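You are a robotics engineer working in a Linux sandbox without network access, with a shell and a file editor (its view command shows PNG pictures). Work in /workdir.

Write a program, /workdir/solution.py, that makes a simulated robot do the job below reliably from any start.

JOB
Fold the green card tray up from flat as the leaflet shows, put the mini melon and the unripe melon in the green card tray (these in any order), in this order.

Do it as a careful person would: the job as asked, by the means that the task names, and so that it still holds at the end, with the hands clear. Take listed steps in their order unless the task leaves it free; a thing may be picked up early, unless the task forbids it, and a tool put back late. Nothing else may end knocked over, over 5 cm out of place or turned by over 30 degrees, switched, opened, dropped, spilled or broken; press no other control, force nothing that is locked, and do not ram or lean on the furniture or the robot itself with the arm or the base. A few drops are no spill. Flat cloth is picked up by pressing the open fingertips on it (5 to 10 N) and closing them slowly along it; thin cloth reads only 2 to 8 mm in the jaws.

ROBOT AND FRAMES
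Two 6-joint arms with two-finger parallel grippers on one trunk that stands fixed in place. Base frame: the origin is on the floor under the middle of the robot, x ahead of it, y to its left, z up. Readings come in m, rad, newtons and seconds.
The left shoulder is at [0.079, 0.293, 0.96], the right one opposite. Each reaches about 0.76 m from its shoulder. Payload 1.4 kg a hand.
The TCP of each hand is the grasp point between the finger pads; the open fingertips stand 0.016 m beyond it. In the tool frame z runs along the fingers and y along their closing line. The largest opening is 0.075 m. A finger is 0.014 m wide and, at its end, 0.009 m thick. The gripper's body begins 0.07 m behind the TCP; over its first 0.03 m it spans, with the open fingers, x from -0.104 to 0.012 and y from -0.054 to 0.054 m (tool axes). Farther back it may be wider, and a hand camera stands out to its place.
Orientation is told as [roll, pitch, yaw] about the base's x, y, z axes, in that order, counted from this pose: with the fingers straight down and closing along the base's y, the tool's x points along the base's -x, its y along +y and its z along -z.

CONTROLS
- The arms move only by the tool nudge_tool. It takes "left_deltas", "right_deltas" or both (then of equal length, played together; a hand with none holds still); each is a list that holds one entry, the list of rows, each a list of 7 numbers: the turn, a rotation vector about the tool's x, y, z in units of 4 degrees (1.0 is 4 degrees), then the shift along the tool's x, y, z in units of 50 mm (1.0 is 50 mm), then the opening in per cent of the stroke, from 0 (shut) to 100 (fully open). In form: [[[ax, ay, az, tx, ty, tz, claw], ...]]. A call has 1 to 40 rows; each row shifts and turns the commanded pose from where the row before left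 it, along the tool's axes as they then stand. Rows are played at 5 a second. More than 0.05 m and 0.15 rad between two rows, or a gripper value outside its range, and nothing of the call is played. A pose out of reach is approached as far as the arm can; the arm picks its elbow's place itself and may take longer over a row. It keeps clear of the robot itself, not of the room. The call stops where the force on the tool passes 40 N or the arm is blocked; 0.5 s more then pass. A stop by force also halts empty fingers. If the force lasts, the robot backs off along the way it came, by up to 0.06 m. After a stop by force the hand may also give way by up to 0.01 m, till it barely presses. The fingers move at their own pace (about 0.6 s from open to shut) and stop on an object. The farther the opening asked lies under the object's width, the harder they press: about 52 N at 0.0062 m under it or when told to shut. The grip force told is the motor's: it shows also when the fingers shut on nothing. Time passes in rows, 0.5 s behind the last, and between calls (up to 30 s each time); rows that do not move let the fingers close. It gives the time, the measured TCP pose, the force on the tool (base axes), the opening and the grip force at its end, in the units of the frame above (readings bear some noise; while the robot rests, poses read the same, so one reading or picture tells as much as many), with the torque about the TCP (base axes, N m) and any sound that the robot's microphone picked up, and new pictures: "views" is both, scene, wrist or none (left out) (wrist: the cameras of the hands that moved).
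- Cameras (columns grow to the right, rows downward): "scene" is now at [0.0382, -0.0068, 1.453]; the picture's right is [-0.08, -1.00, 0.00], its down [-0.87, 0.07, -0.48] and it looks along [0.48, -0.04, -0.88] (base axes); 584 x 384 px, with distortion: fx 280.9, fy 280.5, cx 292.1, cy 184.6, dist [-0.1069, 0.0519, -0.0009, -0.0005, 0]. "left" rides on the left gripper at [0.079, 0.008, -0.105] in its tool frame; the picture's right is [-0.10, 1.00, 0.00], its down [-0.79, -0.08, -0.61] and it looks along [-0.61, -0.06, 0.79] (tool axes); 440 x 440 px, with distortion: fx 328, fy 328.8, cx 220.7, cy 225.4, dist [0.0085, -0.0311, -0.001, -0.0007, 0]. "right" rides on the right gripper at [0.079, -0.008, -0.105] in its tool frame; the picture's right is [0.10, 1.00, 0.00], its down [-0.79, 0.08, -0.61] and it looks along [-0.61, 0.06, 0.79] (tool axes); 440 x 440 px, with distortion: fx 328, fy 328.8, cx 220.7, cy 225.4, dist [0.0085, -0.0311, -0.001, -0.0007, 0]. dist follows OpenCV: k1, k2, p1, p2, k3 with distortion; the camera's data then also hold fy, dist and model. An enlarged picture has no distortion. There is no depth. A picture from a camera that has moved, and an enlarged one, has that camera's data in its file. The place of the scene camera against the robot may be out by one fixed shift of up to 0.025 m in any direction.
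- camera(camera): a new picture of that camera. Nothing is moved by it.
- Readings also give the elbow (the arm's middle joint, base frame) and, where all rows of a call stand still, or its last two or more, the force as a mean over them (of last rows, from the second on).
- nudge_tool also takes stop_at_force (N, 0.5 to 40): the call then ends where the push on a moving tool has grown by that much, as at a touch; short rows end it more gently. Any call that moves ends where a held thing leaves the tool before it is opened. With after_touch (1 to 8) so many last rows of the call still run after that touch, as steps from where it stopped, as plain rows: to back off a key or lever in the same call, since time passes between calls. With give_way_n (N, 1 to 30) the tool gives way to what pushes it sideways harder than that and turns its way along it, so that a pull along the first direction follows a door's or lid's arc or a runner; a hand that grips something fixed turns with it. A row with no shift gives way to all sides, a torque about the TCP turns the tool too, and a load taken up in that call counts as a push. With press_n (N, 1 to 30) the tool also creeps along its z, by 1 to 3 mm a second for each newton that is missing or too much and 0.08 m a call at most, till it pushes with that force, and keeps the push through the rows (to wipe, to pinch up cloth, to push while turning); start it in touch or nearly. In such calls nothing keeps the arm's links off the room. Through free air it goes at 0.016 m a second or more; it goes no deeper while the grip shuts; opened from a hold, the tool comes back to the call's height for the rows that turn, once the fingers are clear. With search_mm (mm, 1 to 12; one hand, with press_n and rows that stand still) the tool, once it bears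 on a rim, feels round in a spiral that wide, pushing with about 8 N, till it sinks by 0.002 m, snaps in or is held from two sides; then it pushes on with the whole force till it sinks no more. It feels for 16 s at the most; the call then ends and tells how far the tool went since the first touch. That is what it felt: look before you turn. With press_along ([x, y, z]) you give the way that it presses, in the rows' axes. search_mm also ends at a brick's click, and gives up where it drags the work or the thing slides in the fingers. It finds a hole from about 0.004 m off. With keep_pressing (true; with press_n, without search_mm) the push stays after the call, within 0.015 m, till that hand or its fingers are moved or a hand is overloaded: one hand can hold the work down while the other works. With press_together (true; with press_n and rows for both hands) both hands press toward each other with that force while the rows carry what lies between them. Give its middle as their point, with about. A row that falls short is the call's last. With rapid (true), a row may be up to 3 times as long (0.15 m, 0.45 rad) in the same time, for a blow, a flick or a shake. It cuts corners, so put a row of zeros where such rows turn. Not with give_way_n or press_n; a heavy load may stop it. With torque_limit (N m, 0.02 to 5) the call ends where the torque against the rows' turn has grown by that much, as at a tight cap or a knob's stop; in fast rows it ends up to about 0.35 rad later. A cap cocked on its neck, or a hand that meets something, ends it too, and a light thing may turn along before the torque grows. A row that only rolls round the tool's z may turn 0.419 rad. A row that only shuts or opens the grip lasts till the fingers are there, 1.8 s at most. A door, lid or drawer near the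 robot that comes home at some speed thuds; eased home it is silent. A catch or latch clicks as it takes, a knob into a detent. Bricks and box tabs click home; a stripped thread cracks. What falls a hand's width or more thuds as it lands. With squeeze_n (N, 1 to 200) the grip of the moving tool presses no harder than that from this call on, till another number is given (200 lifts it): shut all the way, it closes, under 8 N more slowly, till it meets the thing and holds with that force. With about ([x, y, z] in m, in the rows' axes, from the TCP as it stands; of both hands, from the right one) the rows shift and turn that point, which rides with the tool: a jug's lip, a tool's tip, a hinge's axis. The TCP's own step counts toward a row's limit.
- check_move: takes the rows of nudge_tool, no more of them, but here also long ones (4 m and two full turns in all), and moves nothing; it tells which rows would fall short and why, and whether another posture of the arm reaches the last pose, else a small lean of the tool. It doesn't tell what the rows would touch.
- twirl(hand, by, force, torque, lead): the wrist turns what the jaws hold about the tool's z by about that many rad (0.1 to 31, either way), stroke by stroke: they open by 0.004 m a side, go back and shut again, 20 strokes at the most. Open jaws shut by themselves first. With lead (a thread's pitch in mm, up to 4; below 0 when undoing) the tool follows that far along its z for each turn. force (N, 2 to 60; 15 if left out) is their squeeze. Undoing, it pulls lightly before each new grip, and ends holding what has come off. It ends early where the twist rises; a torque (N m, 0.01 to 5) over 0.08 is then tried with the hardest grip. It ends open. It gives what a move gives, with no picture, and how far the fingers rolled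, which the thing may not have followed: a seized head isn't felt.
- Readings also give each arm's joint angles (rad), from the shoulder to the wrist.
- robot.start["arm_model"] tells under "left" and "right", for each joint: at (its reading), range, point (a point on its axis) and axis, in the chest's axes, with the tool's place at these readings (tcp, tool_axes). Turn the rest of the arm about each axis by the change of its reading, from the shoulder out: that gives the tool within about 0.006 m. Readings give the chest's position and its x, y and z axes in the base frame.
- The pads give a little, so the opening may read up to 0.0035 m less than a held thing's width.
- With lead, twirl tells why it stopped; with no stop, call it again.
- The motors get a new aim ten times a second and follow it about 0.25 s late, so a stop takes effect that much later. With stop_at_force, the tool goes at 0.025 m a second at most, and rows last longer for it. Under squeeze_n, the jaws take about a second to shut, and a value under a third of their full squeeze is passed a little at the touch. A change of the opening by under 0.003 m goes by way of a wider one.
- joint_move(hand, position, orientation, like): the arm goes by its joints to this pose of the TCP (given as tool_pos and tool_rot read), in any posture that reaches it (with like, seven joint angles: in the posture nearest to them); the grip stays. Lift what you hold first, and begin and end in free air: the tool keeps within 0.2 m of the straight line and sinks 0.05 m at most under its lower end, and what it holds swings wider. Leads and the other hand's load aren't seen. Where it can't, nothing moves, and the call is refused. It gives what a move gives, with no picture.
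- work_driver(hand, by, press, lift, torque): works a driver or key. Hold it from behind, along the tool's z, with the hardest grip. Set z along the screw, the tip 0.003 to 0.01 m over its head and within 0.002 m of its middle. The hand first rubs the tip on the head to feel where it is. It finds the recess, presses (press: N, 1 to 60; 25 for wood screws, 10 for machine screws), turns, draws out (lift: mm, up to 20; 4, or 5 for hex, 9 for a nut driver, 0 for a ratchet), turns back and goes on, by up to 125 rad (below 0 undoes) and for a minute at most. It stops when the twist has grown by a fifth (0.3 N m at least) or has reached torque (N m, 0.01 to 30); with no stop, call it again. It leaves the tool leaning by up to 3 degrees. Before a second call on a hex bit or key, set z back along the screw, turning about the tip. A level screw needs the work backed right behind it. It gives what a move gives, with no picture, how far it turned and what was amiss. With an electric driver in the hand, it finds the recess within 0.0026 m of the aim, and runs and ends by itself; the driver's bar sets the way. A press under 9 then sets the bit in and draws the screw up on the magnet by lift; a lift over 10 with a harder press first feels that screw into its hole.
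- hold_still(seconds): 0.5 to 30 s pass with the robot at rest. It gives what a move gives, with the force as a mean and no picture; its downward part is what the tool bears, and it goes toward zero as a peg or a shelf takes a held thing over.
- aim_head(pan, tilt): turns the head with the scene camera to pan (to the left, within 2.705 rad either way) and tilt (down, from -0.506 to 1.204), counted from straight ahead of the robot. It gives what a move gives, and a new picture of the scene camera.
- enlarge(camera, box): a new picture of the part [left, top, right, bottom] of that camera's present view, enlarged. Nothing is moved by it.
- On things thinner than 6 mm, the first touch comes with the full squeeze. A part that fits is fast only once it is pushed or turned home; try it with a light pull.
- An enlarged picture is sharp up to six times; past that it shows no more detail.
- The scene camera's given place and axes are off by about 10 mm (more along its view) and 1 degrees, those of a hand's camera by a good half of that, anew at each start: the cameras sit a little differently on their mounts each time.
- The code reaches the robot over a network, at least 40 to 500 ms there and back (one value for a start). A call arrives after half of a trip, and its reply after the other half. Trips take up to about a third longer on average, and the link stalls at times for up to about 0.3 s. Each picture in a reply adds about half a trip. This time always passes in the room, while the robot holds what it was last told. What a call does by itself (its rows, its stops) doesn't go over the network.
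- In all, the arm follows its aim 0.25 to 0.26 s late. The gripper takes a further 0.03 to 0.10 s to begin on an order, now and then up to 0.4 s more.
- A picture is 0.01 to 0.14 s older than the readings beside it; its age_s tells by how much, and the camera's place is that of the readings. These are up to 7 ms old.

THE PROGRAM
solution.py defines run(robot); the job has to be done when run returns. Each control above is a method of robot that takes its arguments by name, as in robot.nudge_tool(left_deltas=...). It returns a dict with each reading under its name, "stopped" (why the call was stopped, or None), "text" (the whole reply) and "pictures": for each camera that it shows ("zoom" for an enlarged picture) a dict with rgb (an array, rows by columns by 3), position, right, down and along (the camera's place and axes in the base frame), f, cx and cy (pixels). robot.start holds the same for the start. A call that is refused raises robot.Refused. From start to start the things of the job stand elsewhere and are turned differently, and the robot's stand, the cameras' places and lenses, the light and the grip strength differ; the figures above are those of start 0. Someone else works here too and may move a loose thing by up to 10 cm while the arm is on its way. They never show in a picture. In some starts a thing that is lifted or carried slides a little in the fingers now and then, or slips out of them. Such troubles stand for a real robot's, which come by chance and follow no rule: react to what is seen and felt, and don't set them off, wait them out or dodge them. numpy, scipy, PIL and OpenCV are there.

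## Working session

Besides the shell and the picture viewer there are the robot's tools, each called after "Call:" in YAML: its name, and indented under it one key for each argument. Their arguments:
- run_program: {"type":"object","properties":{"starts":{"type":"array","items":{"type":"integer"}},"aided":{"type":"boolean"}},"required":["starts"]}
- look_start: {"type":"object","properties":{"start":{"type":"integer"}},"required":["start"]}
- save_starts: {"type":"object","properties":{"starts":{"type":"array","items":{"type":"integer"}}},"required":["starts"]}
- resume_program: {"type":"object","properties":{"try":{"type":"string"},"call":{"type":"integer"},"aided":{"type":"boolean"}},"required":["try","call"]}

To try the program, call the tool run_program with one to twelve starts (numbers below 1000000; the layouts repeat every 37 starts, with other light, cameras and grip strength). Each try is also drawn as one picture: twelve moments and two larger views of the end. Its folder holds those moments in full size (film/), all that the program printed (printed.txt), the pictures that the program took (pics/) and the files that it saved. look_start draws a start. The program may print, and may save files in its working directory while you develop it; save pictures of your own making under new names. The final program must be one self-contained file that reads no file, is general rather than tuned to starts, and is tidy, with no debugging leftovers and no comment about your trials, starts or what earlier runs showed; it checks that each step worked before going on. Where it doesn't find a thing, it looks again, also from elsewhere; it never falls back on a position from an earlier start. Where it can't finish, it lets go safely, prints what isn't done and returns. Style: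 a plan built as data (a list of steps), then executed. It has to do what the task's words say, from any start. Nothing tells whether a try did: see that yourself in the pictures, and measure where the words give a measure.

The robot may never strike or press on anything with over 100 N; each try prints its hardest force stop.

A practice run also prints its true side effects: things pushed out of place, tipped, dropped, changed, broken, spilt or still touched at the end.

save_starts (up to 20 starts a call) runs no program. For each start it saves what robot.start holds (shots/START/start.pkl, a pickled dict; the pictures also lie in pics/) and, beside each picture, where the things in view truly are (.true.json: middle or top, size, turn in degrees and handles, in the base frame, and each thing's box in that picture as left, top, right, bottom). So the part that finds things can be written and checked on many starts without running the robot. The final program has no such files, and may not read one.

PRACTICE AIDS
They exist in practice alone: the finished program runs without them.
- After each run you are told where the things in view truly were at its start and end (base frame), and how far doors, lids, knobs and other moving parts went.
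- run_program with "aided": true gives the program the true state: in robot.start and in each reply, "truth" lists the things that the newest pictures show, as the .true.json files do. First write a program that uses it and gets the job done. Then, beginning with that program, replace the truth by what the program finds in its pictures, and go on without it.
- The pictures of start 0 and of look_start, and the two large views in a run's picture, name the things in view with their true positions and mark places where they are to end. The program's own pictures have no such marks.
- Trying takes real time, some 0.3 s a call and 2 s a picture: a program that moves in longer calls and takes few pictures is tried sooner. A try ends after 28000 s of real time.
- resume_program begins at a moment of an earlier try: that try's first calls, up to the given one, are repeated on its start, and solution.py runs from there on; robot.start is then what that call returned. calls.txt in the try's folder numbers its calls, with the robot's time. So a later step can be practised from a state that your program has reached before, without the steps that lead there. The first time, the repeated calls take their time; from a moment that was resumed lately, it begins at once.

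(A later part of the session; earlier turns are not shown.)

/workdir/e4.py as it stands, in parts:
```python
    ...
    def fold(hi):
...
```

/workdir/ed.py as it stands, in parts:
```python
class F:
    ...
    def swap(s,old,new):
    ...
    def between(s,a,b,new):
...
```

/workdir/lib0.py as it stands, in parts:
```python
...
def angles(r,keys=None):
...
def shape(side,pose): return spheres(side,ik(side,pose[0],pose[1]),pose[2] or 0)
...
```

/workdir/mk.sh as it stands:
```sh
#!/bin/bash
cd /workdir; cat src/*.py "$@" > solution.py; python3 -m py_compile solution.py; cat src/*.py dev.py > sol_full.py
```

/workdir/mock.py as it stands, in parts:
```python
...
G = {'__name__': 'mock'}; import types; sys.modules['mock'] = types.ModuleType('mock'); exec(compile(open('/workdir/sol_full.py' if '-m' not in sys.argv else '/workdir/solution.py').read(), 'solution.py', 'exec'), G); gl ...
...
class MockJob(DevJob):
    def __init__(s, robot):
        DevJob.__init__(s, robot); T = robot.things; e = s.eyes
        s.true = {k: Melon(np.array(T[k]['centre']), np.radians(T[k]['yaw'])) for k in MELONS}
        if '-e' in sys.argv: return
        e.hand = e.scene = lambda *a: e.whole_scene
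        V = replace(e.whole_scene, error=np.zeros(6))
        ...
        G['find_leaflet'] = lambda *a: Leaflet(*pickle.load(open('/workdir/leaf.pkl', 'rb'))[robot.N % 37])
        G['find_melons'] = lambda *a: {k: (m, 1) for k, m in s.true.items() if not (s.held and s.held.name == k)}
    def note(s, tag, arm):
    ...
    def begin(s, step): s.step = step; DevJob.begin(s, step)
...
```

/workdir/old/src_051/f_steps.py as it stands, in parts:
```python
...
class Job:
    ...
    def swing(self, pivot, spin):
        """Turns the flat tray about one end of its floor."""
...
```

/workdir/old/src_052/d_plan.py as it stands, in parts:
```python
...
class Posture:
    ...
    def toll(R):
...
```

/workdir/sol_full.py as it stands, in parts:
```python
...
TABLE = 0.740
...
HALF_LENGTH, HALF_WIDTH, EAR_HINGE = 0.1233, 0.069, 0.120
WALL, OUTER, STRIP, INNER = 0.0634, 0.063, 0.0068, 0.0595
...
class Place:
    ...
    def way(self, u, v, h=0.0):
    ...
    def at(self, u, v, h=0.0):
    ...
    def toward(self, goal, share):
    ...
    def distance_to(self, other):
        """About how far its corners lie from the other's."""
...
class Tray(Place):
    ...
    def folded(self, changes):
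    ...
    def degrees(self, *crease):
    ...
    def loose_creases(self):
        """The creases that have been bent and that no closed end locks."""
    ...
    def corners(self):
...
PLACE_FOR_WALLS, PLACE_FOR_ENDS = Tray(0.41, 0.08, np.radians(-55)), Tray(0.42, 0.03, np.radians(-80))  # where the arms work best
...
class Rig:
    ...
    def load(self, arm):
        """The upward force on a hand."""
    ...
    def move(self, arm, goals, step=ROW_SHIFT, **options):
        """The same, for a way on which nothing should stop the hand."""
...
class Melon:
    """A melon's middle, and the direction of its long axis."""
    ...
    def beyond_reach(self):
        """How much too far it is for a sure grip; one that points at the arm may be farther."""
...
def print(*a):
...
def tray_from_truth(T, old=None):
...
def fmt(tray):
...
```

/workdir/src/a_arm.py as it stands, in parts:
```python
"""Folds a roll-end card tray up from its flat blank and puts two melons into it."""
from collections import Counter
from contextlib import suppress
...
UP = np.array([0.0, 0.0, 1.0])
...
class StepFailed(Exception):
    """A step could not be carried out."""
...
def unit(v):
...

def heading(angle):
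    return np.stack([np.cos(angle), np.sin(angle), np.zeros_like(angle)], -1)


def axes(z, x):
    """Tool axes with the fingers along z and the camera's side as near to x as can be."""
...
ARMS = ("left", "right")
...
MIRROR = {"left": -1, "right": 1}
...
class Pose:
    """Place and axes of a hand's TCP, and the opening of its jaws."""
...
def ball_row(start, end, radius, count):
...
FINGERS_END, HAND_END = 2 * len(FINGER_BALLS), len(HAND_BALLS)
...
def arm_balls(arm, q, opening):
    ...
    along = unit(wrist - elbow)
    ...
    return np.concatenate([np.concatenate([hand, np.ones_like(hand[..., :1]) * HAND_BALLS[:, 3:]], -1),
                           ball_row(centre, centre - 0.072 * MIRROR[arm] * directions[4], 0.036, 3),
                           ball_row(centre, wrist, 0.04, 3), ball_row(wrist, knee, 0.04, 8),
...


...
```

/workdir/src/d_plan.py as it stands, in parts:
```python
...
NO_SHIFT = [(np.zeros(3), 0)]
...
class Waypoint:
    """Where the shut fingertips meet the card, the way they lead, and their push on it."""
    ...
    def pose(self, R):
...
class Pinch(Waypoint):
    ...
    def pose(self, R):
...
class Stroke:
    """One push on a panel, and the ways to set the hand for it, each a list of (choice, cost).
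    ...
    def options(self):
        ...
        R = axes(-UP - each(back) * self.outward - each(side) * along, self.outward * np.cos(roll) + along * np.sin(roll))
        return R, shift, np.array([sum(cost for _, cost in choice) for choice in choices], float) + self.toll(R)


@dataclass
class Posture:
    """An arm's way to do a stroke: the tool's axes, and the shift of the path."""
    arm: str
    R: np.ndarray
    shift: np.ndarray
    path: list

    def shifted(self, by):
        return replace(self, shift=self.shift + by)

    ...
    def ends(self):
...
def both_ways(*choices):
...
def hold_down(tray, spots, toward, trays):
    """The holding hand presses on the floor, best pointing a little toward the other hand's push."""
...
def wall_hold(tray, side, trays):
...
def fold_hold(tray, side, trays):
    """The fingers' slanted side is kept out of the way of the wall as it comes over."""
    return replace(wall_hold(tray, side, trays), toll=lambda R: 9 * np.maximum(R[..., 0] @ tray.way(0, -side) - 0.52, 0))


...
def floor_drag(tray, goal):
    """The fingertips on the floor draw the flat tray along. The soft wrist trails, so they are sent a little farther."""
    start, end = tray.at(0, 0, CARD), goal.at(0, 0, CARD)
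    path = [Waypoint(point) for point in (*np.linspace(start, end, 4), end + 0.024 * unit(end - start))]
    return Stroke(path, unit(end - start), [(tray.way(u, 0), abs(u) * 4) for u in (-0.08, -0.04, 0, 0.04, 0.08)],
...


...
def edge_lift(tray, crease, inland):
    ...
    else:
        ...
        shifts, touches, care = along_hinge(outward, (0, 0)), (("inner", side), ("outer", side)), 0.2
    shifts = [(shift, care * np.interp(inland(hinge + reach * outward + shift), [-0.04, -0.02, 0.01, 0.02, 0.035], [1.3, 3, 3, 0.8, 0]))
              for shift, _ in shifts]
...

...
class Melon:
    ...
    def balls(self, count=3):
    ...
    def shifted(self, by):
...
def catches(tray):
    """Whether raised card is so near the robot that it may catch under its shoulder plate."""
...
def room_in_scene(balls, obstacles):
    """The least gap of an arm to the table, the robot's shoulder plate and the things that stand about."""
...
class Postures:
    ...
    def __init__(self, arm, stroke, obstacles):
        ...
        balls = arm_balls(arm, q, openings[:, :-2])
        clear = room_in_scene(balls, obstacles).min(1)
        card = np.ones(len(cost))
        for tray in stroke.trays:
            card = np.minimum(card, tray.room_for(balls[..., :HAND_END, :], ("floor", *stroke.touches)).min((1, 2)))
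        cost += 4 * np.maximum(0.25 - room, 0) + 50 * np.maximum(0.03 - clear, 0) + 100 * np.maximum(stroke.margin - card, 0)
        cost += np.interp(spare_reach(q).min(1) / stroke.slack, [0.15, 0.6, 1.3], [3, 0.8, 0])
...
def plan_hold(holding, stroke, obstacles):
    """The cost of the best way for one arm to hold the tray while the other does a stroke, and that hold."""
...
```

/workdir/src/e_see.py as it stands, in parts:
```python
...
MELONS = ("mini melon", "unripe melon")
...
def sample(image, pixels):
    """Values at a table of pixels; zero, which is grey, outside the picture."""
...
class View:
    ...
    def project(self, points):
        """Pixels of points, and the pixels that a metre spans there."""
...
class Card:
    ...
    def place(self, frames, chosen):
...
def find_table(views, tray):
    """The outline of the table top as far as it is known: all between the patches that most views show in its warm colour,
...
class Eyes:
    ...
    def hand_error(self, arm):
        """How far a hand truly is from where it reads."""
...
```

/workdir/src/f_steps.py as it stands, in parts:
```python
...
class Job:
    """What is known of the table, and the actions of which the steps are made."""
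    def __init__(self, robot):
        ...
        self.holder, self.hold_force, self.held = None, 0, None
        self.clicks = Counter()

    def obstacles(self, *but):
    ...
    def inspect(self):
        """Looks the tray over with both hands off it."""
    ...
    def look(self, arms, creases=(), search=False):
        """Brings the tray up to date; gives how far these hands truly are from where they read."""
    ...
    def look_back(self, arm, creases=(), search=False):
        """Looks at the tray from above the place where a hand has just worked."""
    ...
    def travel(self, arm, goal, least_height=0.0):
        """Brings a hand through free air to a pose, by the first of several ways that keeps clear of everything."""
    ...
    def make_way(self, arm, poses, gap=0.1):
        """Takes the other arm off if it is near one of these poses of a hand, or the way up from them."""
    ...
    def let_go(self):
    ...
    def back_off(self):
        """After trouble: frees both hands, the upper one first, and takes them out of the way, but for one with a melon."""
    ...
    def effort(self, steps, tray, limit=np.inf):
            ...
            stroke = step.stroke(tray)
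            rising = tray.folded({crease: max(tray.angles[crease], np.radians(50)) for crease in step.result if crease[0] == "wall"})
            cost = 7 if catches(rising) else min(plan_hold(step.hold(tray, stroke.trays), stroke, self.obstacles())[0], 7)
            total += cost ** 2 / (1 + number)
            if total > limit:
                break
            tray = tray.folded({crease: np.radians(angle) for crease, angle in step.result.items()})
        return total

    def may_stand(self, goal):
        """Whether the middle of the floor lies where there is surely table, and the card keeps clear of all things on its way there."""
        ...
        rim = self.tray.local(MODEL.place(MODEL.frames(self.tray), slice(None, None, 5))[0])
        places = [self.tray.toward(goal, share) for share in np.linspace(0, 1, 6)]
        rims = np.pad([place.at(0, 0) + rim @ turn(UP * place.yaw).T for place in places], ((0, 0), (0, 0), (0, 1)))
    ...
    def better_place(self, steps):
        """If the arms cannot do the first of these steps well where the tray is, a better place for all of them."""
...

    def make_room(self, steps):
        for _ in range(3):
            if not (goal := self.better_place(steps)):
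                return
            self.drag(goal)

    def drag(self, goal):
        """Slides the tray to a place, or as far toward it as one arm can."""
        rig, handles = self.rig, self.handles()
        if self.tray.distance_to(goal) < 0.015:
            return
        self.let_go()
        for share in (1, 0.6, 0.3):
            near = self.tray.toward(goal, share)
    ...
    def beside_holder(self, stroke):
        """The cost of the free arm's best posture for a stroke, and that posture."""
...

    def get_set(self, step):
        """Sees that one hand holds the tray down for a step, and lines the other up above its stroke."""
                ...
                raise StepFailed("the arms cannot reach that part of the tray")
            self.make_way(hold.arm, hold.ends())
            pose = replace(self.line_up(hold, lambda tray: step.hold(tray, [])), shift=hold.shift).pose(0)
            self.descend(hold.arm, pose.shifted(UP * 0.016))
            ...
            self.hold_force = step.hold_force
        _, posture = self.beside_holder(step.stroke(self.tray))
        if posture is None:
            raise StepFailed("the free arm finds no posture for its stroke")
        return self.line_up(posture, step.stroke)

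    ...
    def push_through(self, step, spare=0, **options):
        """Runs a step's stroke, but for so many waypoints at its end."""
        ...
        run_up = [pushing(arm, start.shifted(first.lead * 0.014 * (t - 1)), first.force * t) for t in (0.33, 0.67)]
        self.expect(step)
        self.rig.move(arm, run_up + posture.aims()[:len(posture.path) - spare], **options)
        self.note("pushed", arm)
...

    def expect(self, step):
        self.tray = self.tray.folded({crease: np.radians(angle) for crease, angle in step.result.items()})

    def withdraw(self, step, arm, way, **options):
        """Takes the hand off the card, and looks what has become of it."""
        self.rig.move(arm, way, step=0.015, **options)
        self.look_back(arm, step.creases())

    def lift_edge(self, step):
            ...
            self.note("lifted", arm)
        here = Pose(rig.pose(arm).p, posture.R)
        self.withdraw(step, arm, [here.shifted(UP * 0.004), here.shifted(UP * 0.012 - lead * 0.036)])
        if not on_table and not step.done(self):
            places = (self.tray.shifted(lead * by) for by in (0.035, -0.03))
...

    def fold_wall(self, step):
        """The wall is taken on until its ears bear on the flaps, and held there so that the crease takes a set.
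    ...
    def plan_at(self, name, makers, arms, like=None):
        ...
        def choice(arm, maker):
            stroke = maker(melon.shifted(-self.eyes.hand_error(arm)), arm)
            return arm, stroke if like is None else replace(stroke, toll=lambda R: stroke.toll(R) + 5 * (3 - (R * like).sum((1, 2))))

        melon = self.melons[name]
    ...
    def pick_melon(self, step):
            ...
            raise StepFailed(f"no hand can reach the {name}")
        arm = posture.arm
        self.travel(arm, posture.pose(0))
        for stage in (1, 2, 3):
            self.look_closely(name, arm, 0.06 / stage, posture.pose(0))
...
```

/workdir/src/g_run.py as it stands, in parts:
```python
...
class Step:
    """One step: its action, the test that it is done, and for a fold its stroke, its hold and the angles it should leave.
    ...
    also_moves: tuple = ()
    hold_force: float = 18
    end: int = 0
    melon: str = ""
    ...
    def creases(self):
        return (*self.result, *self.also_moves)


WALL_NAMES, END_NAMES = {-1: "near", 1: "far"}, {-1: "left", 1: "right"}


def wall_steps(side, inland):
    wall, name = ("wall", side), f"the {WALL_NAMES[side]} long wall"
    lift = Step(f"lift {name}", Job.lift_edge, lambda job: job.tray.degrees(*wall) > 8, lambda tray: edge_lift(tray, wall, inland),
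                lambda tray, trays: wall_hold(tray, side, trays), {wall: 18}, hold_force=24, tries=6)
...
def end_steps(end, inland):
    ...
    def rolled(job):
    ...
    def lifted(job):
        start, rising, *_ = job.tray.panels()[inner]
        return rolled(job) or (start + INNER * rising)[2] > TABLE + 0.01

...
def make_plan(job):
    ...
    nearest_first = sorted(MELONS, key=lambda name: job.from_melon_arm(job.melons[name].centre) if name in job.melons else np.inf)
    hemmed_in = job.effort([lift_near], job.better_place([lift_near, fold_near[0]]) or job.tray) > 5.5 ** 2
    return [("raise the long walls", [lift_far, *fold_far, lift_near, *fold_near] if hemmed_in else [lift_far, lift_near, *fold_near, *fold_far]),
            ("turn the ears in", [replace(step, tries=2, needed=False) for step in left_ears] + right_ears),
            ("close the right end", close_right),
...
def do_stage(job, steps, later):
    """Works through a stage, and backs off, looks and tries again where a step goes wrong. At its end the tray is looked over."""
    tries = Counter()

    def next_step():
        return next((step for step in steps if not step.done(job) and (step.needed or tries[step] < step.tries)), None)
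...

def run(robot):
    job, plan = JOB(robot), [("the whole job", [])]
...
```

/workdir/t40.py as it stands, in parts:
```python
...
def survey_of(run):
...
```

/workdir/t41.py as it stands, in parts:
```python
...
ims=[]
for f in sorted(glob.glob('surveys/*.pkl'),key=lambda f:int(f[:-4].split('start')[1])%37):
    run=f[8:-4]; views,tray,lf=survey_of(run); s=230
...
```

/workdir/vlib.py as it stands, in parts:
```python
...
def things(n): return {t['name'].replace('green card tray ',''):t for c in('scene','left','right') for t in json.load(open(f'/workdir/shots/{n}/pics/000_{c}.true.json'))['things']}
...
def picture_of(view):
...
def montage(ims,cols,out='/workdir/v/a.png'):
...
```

```bash
cd /workdir && grep -n "def floor_swing" -A12 old/src_051/d_plan.py; grep -n "PIN_FORCE" old/src_051/*.py | head -2; grep -n "def slide" -A12 old/src_051/f_steps.py; for r in 050 051; do grep -h -i -A6 "turn the flat\|swing" runs/${r}_*/trace.txt | head -50; done
```

```text
147:def floor_swing(tray, pivot, spin):
148-    """One hand alone cannot turn the flat tray; it takes one end of the floor round while the other hand pins the other."""
149-    return floor_slide([tray.swung(pivot, t * spin).at(-pivot, 0, CARD) for t in np.linspace(0, 1, 6)], NO_SHIFT)
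150-
151-
152-def wall_carry(tray, goal, side):
153-    """The jaws on a standing wall slide and turn the tray; they lean inward, which leaves the crease as it is."""
154-    path = [Grip(tray.toward(goal, t).at(0, side * HALF_WIDTH, WALL - 0.006), spin=t * (goal.yaw - tray.yaw), opening=0.04)
155-            for t in np.linspace(0, 1, 9)]
156-    return Stroke(path, tray.way(0, side), NO_SHIFT, [(-0.08, 0), (-0.16, 0.4)], both_ways((0, 0), (0.2, 0.1), (0.4, 0.4)),
157-                  [(90, 0), (270, 0)], [])
158-
159-
old/src_051/f_steps.py:3:PIN_FORCE, DRAG_FORCE, FOLD_FORCE, RIM_FORCE = 6, 10, 16, 18
old/src_051/g_run.py:31:                lambda tray, trays: hold_down(tray, [(pivot, 0, 0)], tray.way(-np.sign(pivot), 0), trays), hold_force=PIN_FORCE)
287:    def slide(self, posture):
288-        """Presses the fingertips on the floor and takes them along a stroke."""
289-        rig, arm, poses = self.rig, posture.arm, [posture.pose(index) for index in range(len(posture.path))]
290-        self.descend(arm, poses[0].shifted(UP * 0.016))
291-        rig.move(arm, [poses[0].shifted(-UP * 0.002)], step=0.009)
292-        rig.play(arm, [pose.shifted(-UP * 0.002) for pose in [poses[0]] * 4 + poses], step=0.012,
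293-                 press_n=DRAG_FORCE, press_along=numbers(-posture.R[2]))
294-        rig.unsure.add(arm)
295-        self.rise(arm, 0.04)
296-
297-    def swing(self, pivot, spin):
298-        """Turns the flat tray about one end of its floor."""
299-        self.let_go()
== #64 drag SWING 0.095 (0.398,0.158,-46) W
   aim r  s0.93 e[ 2. -6. -4.] off 9mm  true e[ 0. -5. -5.]
   aim l  s0.94 e[5. 1. 2.] off 9mm  true e[ 1. -1.  4.]
   hold [94. -3.] posture l at [-96.  -1.  -1.] z(0.13,0.05) x-68
   SEE l (0.420,0.185,-70) W0,13  s0.93W e[ 5. -0. -3.] off 8mm  true e[-1. -1. -1.]
== #87 drag to (0.450,0.155,-70) W
   aim l  s0.94 e[ 1. -1.  0.] off 8mm  true e[-3.  0.  2.]
--
== #64 drag SWING -0.095 (0.347,0.087,-18) W
   aim l  s0.85 e[ 2. -0.  1.] off 9mm  true e[1. 1. 3.]
   aim r  s0.88 e[ 0. -2.  3.] off 11mm  true e[-2.  1.  2.]
   hold [-94.  -2.] posture r at [96.  1.  1.] z(-0.10,0.24) x-115
   SEE r (0.316,0.037,-55) W0,11 [+1 E0,4 O0 I0(t0)] s0.87W e[0. 0. 3.] off 13mm E++-4 true e[ 0. -1.  0.]
== #86 drag to (0.288,0.097,-55) W
   aim l  s0.80 e[6. 2. 4.] off 10mm  true e[1. 4. 4.]
--
== #100 drag SWING -0.095 (0.326,0.109,-30) W
   aim l  s0.79 e[2. 0. 1.] off 10mm  true e[-0.  0.  3.]
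   aim r  s0.93 e[ 6. -2.  0.] off 10mm  true e[0. 2. 2.]
   hold [-95.  -1.] posture r at [96. -1.  1.] z(-0.16,0.10) x-166
   SEE r (0.298,0.079,-55) W0,12  s0.88W e[ 3. -2. -1.] off 11mm  true e[ 0.  0. -1.]
== #122 drag to (0.300,0.109,-55) W
   aim l  s0.86 e[ 4.  1. -3.] off 11mm  true e[ 1.  1. -2.]
--
== #136 drag SWING -0.095 (0.331,0.135,-34) W
   aim l  s0.87 e[ 5. -6.  2.] off 10mm  true e[-1. -1.  2.]
   aim r  s0.92 e[ 5. -2.  1.] off 11mm  true e[-1.  1.  1.]
   hold [-93.  -2.] posture r at [96. -0.  2.] z(-0.16,0.10) x-166
   SEE r (0.329,0.129,-67) W0,12  s0.92W e[ 2. -0.  1.] off 10mm  true e[-1.  1.  2.]
== #158 386s lift the near long wall
Trouble in trying to lift the near long wall: the arms cannot reach that part of the tray
--
== #179 drag SWING -0.095 (0.341,0.134,-26) W
   aim l  s0.87 e[ 1. -3.  3.] off 9mm  true e[-0. -3.  2.]
   aim r  s0.90 e[ 1. -1.  1.] off 11mm  true e[-1. -0. -0.]
   hold [-94.   0.] posture r at [95.  1.  3.] z(-0.22,0.19) x-155
   STOP #194 stopped in row 18 (right hand): the force on the tool passed its limit at 40 N (the readin
   SEE r (0.292,0.086,-68) W0,12  s0.89W e[ 3. -1.  2.] off 11mm  true e[0. 1. 2.]
== #202 drag to (0.300,0.095,-68) W
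== #202 drag SWING -0.095 (0.344,0.137,-23) W
   aim l  s0.86 e[ 1. -3.  3.] off 12mm  true e[-0.  0.  1.]
   aim r  s0.92 e[ 1. -2. -0.] off 9mm  true e[-1.  0.  0.]
   hold [-95.   1.] posture r at [96.  1.  3.] z(-0.22,0.19) x-156
   SEE r (0.309,0.088,-58) W0,8  s0.92W e[2. 1. 3.] off 12mm  true e[-1.  2.  4.]
== #225 drag to (0.280,0.089,-58) W
   aim l  s0.83 e[4. 3. 4.] off 12mm  true e[-1.  5.  3.]
--
== #239 drag SWING -0.095 (0.317,0.117,-34) W
   aim l  s0.86 e[ 1. -2.  3.] off 11mm  true e[ 1. -1.  3.]
   aim r  s0.90 e[ 5. -1.  1.] off 10mm  true e[-1.  2.  2.]
== #64 drag SWING 0.095 (0.401,0.105,-48) W
   aim r  s0.92 d[ 1. -2.  1.] off 9mm 
   aim l  s0.92 d[ 1. -0.  2.] off 9mm 
   hold [93. -2.] posture l at [-94.  -7.  -1.] z(-0.05,0.13) x-22
   STOP #81 stopped in row 17 (right hand): the force on the tool passed its limit at 40 N (the readin
   SEE l (0.457,0.126,-87) W2,14 [+1 E1,-2 O0 I-1(t-0)] s0.93W d[ 1. -0.  1.] off 8mm 
== #89 drag to (0.467,0.137,-87) W
== #89 drag SWING 0.095 (0.418,0.115,-62) W
   aim r  s0.92 d[ 1. -2.  1.] off 9mm 
   aim l  s0.93 d[1. 0. 1.] off 9mm 
   hold [93. -1.] posture l at [-95.  -6.  -0.] z(-0.03,0.14) x-77
   STOP #104 stopped in row 17 (right hand): the force on the tool passed its limit at 40 N (the readin
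   SEE l (0.445,0.121,-83) W2,14 [+1 E0,-2 O0 I0(t-0)] s0.94W d[ 1. -1.  1.] off 10mm 
== #111 drag to (0.453,0.165,-83) W
--
== #126 drag SWING 0.095 (0.414,0.143,-58) W
   aim r  s0.89 d[-2. -3. -2.] off 12mm 
   aim l  s0.92 d[ 1. -0.  1.] off 10mm 
   hold [93.  1.] posture l at [-95.  -7.  -0.] z(-0.03,0.14) x-77
   STOP #141 stopped in row 14 (right hand): the force on the tool passed its limit at 40 N (the readin
   SEE l (0.449,0.157,-82) W3,15 [-1 E0,0 O2 I-1(t-0)] s0.93W d[ 0. -0.  1.] off 10mm 
== #149 361s lift the near long wall
--
== #188 drag SWING 0.095 (0.418,0.155,-57) W
   aim r  s0.93 d[ 2. -2.  0.] off 10mm 
   aim l  s0.93 d[ 1. -0.  1.] off 10mm 
   hold [94. -1.] posture l at [-95.  -7.  -0.] z(-0.03,0.14) x-78
   SEE l (0.445,0.170,-77) W3,14  s0.94W d[ 1. -0. -0.] off 11mm 
== #211 drag to (0.452,0.188,-77) W
   aim l  s0.93 d[0. 1. 2.] off 12mm 
--
== #226 drag SWING 0.095 (0.413,0.167,-52) W
   aim r  s0.93 d[ 1. -2.  1.] off 10mm 
   aim l  s0.93 d[ 1. -0.  1.] off 9mm 
   hold [93.  1.] posture l at [-96.  -7.  -0.] z(-0.03,0.14) x-78
   STOP #241 stopped in row 13 (right hand): the force on the tool passed its limit at 40 N (the readin
   SEE l (0.448,0.187,-76) W3,14  s0.93W d[ 1. -1.  0.] off 10mm 
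== #249 drag to (0.454,0.145,-76) W
--
== #264 drag SWING 0.095 (0.411,0.133,-51) W
   aim r  s0.94 d[ 2. -2.  0.] off 8mm 
   aim l  s0.93 d[1. 0. 1.] off 8mm 
   hold [92. -2.] posture l at [-96.  -7.  -0.] z(-0.03,0.14) x-78
   SEE l (0.433,0.143,-70) W3,14  s0.94W d[ 1. -0. -0.] off 11mm 
== #287 667s lift the near long wall
   aim l  s0.94 d[-0.  1.  2.] off 13mm 
--
== #79 drag SWING 0.095 (0.427,0.154,-61) W
   aim r  s0.88 d[1. 2. 2.] off 5mm 
   aim l  s0.87 d[-1. -0.  0.] off 7mm 
```

```bash
cd /workdir
cat > t43.py <<'E'
from t40 import *
tabs={}; ims=[]
for f in sorted(glob.glob('surveys/*.pkl'),key=lambda f:int(f[:-4].split('start')[1])%37):
    run=f[8:-4]; views,tray,lf=survey_of(run); s=200; N=int(run.split('start')[1])%37
    hull=find_table(views,tray)
    if N in tabs: continue
    tabs[N]=hull
    X,Y=np.meshgrid(np.arange(0.85,0.05,-1/s),np.arange(0.55,-0.45,-1/s),indexing='ij'); G3=np.dstack([X,Y,np.full_like(X,TABLE)])
    acc=0;n=0
    for v in views:
        px=v.project(G3)[0]; ok=(sample(np.float32(~v.robot),px)>.99)[...,None]; acc=acc+sample(picture_of(v),px)*ok*1.; n=n+ok
    o=np.uint8(np.clip(acc/np.maximum(n,1)*1.3,0,255)).copy(); h=hull[:,0]
    cv2.polylines(o,[np.int32(np.column_stack([(.55-h[:,1])*s,(.85-h[:,0])*s]))],True,(0,0,255),1)
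    cv2.putText(o,f"{N}",(4,14),0,.5,(0,255,255),1); ims.append(o)
montage(ims,7); pickle.dump(tabs,open('tabs.pkl','wb')); print(sorted(set(range(37))-set(tabs)))
for N in range(37):
    T=things(N); t=tray_from_truth(T); ms=[Melon(np.array(T[k]['centre']),np.radians(T[k]['yaw'])) for k in MELONS]
    print(N,fmt(t)[:18],*[f"{m.beyond_reach()*1e3:.0f}" for m in ms],end=' | ' if N%3<2 else '\n')
E
python3 t43.py
```

```text
[3, 7, 12, 15, 16, 20, 23, 24, 25, 26, 28, 30, 31]
0 (0.282,0.058,-44)  51 -49 | 1 (0.430,0.161,-91)  -68 -162 | 2 (0.429,0.118,-56)  -57 -151
3 (0.418,0.214,-51)  -184 -87 | 4 (0.295,0.093,-48)  -20 -0 | 5 (0.314,0.112,-33)  35 -62
6 (0.481,0.207,-82)  -242 -233 | 7 (0.395,0.134,-67)  -8 -19 | 8 (0.504,0.197,-97)  -287 -276
9 (0.438,0.131,-44)  -111 -94 | 10 (0.463,0.218,-101) -316 -237 | 11 (0.393,0.092,-30)  69 -28
12 (0.329,0.086,-38)  -33 -43 | 13 (0.297,0.147,-58)  -207 -161 | 14 (0.303,0.242,-56)  7 24
15 (0.472,0.010,-48)  -92 4 | 16 (0.316,0.059,-63)  -60 -159 | 17 (0.363,0.018,-58)  30 -57
18 (0.357,0.153,-55)  12 -9 | 19 (0.516,0.258,-112) -165 -208 | 20 (0.383,0.185,-40)  -28 -125
21 (0.410,0.066,-60)  -43 -11 | 22 (0.344,0.055,-61)  -37 -87 | 23 (0.335,0.077,-44)  -59 -141
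24 (0.369,0.105,-47)  3 -87 | 25 (0.274,0.144,-77)  -79 -29 | 26 (0.473,0.189,-79)  -139 -191
27 (0.359,0.165,-20)  -55 -26 | 28 (0.430,0.000,-40)  -27 -25 | 29 (0.408,0.117,-32)  31 -51
30 (0.322,0.105,-34)  -59 -118 | 31 (0.354,0.090,-59)  -111 -165 | 32 (0.462,0.202,-105) -311 -247
33 (0.295,0.147,-30)  -57 14 | 34 (0.355,0.251,-13)  -34 32 | 35 (0.451,-0.001,-31) -88 8
36 (0.311,0.123,-60)  -53 -147 | 
```

View /workdir/v/a.png

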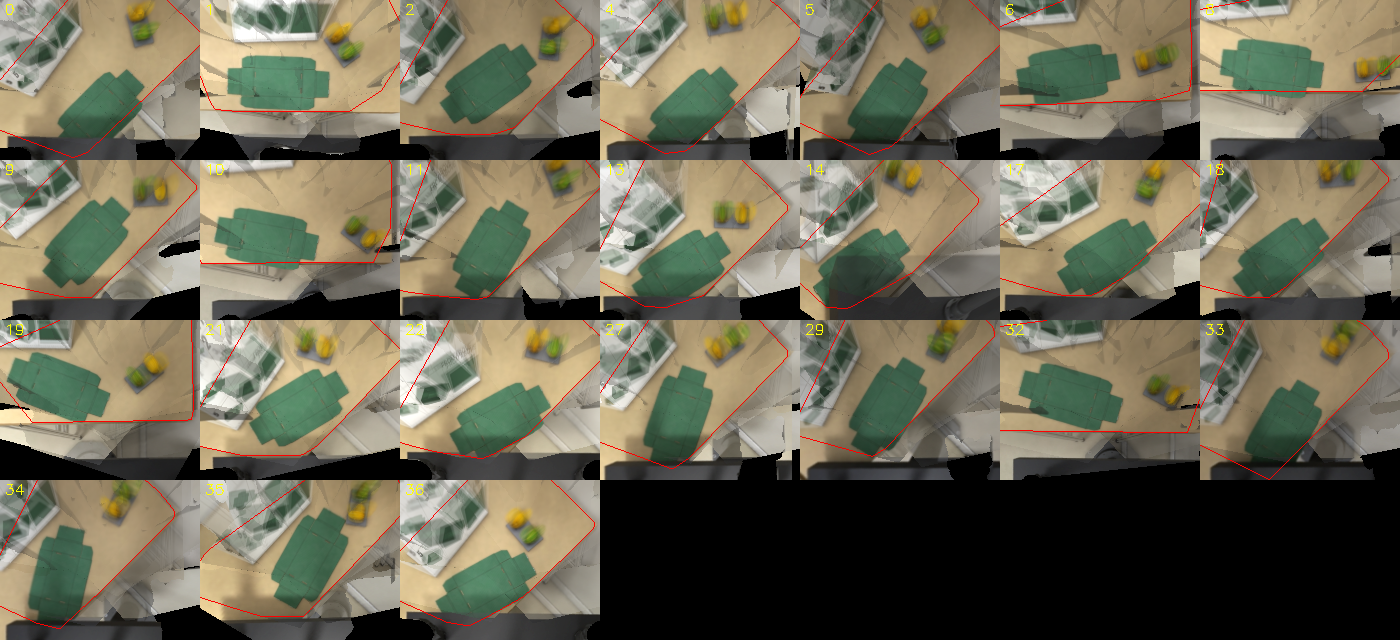

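```bash
cd /workdir && python3 - <<'E'
from ed import F
with F('src/a_arm.py') as f:
    f.swap("ball_row(centre, centre - 0.072 * MIRROR[arm] * directions[4], 0.036, 3),","ball_row(centre, centre - 0.076 * MIRROR[arm] * directions[4], 0.04, 3),")
with F('src/d_plan.py') as f:
    f.swap('''The soft wrist trails, so they are sent a little farther."""''','''The soft wrist trails and the card slips, so they are sent farther."""''')
    f.swap("end + 0.024 * unit(end - start))]","end + 0.1 * (end - start) + 0.032 * unit(end - start))]")
    f.swap('''def wall_carry(''','''def swing_angle(tray):
    return np.clip(PLACE_FOR_WALLS.yaw - tray.yaw, 0, np.radians(32))


def pin_hold(tray, trays):
    return hold_down(tray, [(0, 0, 0)], tray.way(0, -1), trays)


def blank_swing(tray):
    """The fingertips push on the edge of the lifted far wall's left ear, and so turn the blank about its pinned middle."""
    start = -EAR_HINGE - 0.018, HALF_WIDTH + (WALL - 0.002) * np.cos(tray.angles["wall", 1]), 0.004
    places = [tray.shifted((0, 0), share * swing_angle(tray)) for share in np.linspace(0, 1, 9)]
    path = [Waypoint(place.at(*start), place.way(0, -1), place.way(0, -3)) for place in places]
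    return Stroke(path, places[4].way(0, 1), NO_SHIFT, [(0.1, 0), (-0.05, 0.1), (-0.18, 0.5)], both_ways((0, 0), (0.2, 0.1), (0.4, 0.5)),
                  [(90, 0), (180, 0), (270, 0)], [])


def wall_carry(''')
    f.swap("[1.3, 3, 3, 0.8, 0]","[2, 3, 3, 0.8, 0]")
    f.swap('''        return R, shift, np.array([sum(cost for _, cost in choice) for choice in choices], float) + self.toll(R)
''','''        return R, shift, np.array([sum(cost for _, cost in choice) for choice in choices], float) + self.toll(R)

    def tolled(self, more):
        return replace(self, toll=lambda R: self.toll(R) + more(R))

    def unlike(self, tried):
        """The stroke with a toll on the tool's axes with which it has gone wrong before."""
        return self.tolled(lambda R: sum(np.maximum(1.5 - 10 * squared_turn(R, old), 0) for old in tried))

    def room_for(self, balls):
        """The least gap of each hand to the card that it should not touch."""
        return np.min([np.ones(balls.shape[:-2]), *(tray.room_for(balls[..., :HAND_END, :], ("floor", *self.touches)).min(-1) for tray in self.trays)], 0)
''')
    f.swap('''    return replace(wall_hold(tray, side, trays), toll=lambda R: 9''','''    return wall_hold(tray, side, trays).tolled(lambda R: 9''')
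    f.swap('''        clear = room_in_scene(balls, obstacles).min(1)
        card = np.ones(len(cost))
        for tray in stroke.trays:
            card = np.minimum(card, tray.room_for(balls[..., :HAND_END, :], ("floor", *stroke.touches)).min((1, 2)))
''','''        clear, card = room_in_scene(balls, obstacles).min(1), stroke.room_for(balls).min(1)
''')
with F('src/a_arm.py') as f:
    f.swap('''def heading(angle):''','''def squared_turn(a, b):
    """About the square of the angle between two sets of axes."""
    return 3 - (a * b).sum((-2, -1))


def heading(angle):''')
with F('src/f_steps.py') as f:
    f.swap('''        self.clicks = Counter()
''','''        self.clicks, self.pried = Counter(), set()  # by end; the creases at whose edge a lift has been tried
        self.tried, self.spurned = [], []  # the tool's axes in this try at a step, and in the tries that went wrong
''')
    f.between('''            rising = tray.folded({crease: max(''','''        return total''','''            rising = tray.folded({crease: max(tray.angles[crease], np.radians(50)) for crease in step.result if crease[0] == "wall"})
            barred = catches(rising) or step.swings and not self.may_stand(step.after(tray), tray)
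            cost = 7 if barred else min(plan_hold(step.hold(tray, stroke.trays), stroke, self.obstacles())[0], 7)
            total += cost ** 2 / (1 + number)
            if total > limit:
                break
            tray = tray if barred and step.swings else step.after(tray)
''')
    f.swap('''    def may_stand(self, goal):''','''    def may_stand(self, goal, start=None):''')
    f.swap("places = [self.tray.toward(goal, share) for share in np.linspace(0, 1, 6)]","places = [(start or self.tray).toward(goal, share) for share in np.linspace(0, 1, 6)]")
    f.between('''    def make_room(self, steps):''','''        self.let_go()
        for share in (1, 0.6''','''    def make_room(self, steps):
        if goal := self.better_place(steps):
            for tolerance in (0, 0.02, 0.03, 0.04):
                if self.tray.distance_to(goal) > tolerance:
                    self.drag(goal)

    def drag(self, goal):
        """Slides the tray to a place, or as far toward it as one arm can; a flat one only without turning."""
        rig, handles = self.rig, self.handles()
        goal = goal if handles else replace(goal, yaw=self.tray.yaw)
        if self.tray.distance_to(goal) < 0.015:
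            return
''')
    f.between('''    def get_set(self, step):''','''            self.let_go()
            if hold is None''','''    def cost_to_stay(self, holding, stroke):
        """The cost of a stroke if the holding hand stays as it is."""
        cramped = max(holding.margin - holding.room_for(self.rig.balls(self.holder)), 0)
        return self.beside_holder(stroke)[0] + holding.toll(self.rig.pose(self.holder).R) + 100 * cramped

    def get_set(self, step):
        """Sees that one hand holds the tray down for a step, and lines the other up above its stroke."""
        rig, stroke = self.rig, step.stroke(self.tray).unlike(self.spurned)
        holding = step.hold(self.tray, stroke.trays).unlike(self.spurned)
        cost, hold = plan_hold(holding, stroke, self.obstacles())
        if not self.holder or step.swings or not self.cost_to_stay(holding, stroke) < cost + 0.6:
''')
    f.swap('''            self.make_way(hold.arm, hold.ends())
''','''            self.tried = [hold.R]
            self.make_way(hold.arm, hold.ends())
''')
    f.swap('''        _, posture = self.beside_holder(step.stroke(self.tray))
        if posture is None:
            raise StepFailed("the free arm finds no posture for its stroke")
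''','''        _, posture = self.beside_holder(step.stroke(self.tray).unlike(self.spurned))
        if posture is None:
            raise StepFailed("the free arm finds no posture for its stroke")
        self.tried = [posture.R]
''')
    f.swap('''        self.expect(step)
        self.rig.move(arm, run_up''','''        self.tray = step.after(self.tray)
        self.rig.move(arm, run_up''')
    f.between('''    def expect(self, step):''','''    def withdraw(''','')
    f.swap('''            self.expect(step)
            rig.move(arm, posture.shifted(lead''','''            self.tray = step.after(self.tray)
            rig.move(arm, posture.shifted(lead''')
    f.swap('''        here = Pose(rig.pose(arm).p, posture.R)
''','''        here = Pose(rig.pose(arm).p, posture.R)
        self.pried.update(step.result)
''')
    f.swap('''        self.rig.move(arm, way, step=0.015, **options)
        self.look_back(arm, step.creases())
''','''        self.rig.move(arm, way, step=0.015)
        self.look_back(arm, step.creases(), step.swings)
        if not step.done(self):
            self.pried.difference_update(step.result)
''')
    f.swap("def withdraw(self, step, arm, way, **options):","def withdraw(self, step, arm, way):")
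    f.swap('''    def fold_wall(self, step):''','''    def swing(self, step):
        if not self.may_stand(step.after(self.tray)):
            raise StepFailed("there is no room to turn the blank")
        posture = self.push_through(step)
        self.withdraw(step, posture.arm, [posture.pose(-1).shifted(UP * up - posture.path[-1].lead * 0.02) for up in (0.003, 0.03)])

    def fold_wall(self, step):''')
    f.swap('''            stroke = maker(melon.shifted(-self.eyes.hand_error(arm)), arm)
            return arm, stroke if like is None else replace(stroke, toll=lambda R: stroke.toll(R) + 5 * (3 - (R * like).sum((1, 2))))
''','''            stroke = maker(melon.shifted(-self.eyes.hand_error(arm)), arm).unlike(self.spurned)
            return arm, stroke if like is None else stroke.tolled(lambda R: 5 * squared_turn(R, like))
''')
    f.swap('''        arm = posture.arm
        self.travel(arm, posture.pose(0))
''','''        arm, self.tried = posture.arm, [posture.R]
        self.travel(arm, posture.pose(0))
''')
with F('src/g_run.py') as f:
    f.swap('''    hold_force: float = 18
''','''    swings: bool = False
    hold_force: float = 18
''')
    f.swap('''        return (*self.result, *self.also_moves)
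''','''        return (*self.result, *self.also_moves)

    def after(self, tray):
        return tray.folded({crease: np.radians(angle) for crease, angle in self.result.items()}).shifted((0, 0), self.swings * swing_angle(tray))
''')
    f.swap("lambda job: job.tray.degrees(*wall) > 8, lambda tray: edge_lift","lambda job: job.tray.degrees(*wall) > (8 if wall in job.pried else 36), lambda tray: edge_lift")
    f.swap("        return rolled(job) or (start + INNER * rising)[2] > TABLE + 0.01","        return rolled(job) or (start + INNER * rising)[2] > TABLE + (0.01 if outer in job.pried else 0.035)")
    f.between('''    hemmed_in = ''','''            ("turn the ears in"''','''    swing = Step("turn the blank aslant", Job.swing, lambda job: swing_angle(job.tray) < np.radians(13) or job.tray.degrees("wall", -1) > 36,
                 blank_swing, pin_hold, also_moves=(("wall", 1),), swings=True, hold_force=7, tries=3, needed=False)
    return [("raise the long walls", [lift_far, swing, lift_near, *fold_near, *fold_far]),
''')
    f.between('''    def next_step():''','''def run(robot):''','''    def pending(steps):
        return [step for step in steps if not step.done(job) and (step.needed or tries[step] < step.tries)]

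    while pending(steps):
        step, *ahead = pending(steps) + pending(later) * bool(job.handles())
        if tries[step] >= step.tries:
            raise StepFailed(f"could not {step.name}")
        tries[step] += 1
        job.tried, job.spurned = [], spurned[step]
        try:
            if step.stroke:
                job.make_room([step, *(fold for fold in ahead if fold.stroke and (fold.needed or fold.swings))])
            job.begin(step)
            step.action(job, step)
            if step.stroke and not pending(steps):
                job.inspect()
        except Moved as trouble:
            job.note(f"MOVED {trouble}", "left")
            tries[step] -= 0.75
        except StepFailed as trouble:
            print(f"Trouble in trying to {step.name}: {trouble}")
            spurned[step] += job.tried
            job.back_off()
            with suppress(StepFailed):
                job.look(ARMS, list(dict.fromkeys([*step.creases(), *job.tray.loose_creases()])))


''')
    f.swap("    tries = Counter()\n","    tries, spurned = Counter(), defaultdict(list)\n")
with F('src/a_arm.py') as f:
    f.swap("from collections import Counter","from collections import Counter, defaultdict")
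with F('mock.py') as f:
    f.swap("        G['find_melons'] =","""        def fake_table(views, tray):
            tabs = pickle.load(open('/workdir/tabs.pkl', 'rb')); N = robot.N % 37
            if N in tabs: return tabs[N]
            if N == 26: return tabs[6]
            n = heading(np.pi/4); h = tabs[21][:, 0]
            return np.float32(h + n[:2] * min((tray.corners() @ n).min() + .01 - (h @ n[:2]).min(), .01))[:, None]
        G['find_table'] = fake_table
        G['find_melons'] =""")
E
./mk.sh dev.py && timeout 570 python3 mock.py 1 6 8 10
```

```text
1 (0.430,0.161,-91)  776s cpu 198 costs 1 2 1 2 3 1 2 1 3 0 0 1 0 0 1 to (0.400,0.101,-91) W ; to (0.400,0.131,-79) W ; to (0.400,0.131,-89) W ; to (0.370,0.101,-89) W
6 (0.481,0.207,-82)  778s cpu 190 costs 2 4 1 2 4 2 2 1 3 0 1 1 0 0 1 to (0.421,0.147,-82) W ; to (0.451,0.147,-55) W ; to (0.391,0.147,-75) W ; to (0.391,0.147,-85) W ; to (0.391,0.087,-85) W
8 (0.504,0.197,-97)  785s cpu 154 costs 2 3 4 2 4 2 3 1 2 1 1 1 0 0 1 to (0.444,0.197,-97) W ; to (0.474,0.077,-97) W ; to (0.474,0.077,-95) W ; to (0.444,0.017,-95) W
10 (0.463,0.218,-101) 782s cpu 164 costs 1 2 3 1 2 3 3 2 2 2 0 0 1 0 0 1 to (0.403,0.128,-101)  ; to (0.433,0.128,-69) W ; to (0.403,0.128,-85) W ; to (0.403,0.068,-85) W
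```

```bash
cd /workdir && cat > e10.py <<'E'
_plan = make_plan
def make_plan(job):
    return _plan(job)[:1]
E
./mk.sh dev.py e10.py
```

```text
(no output)
```

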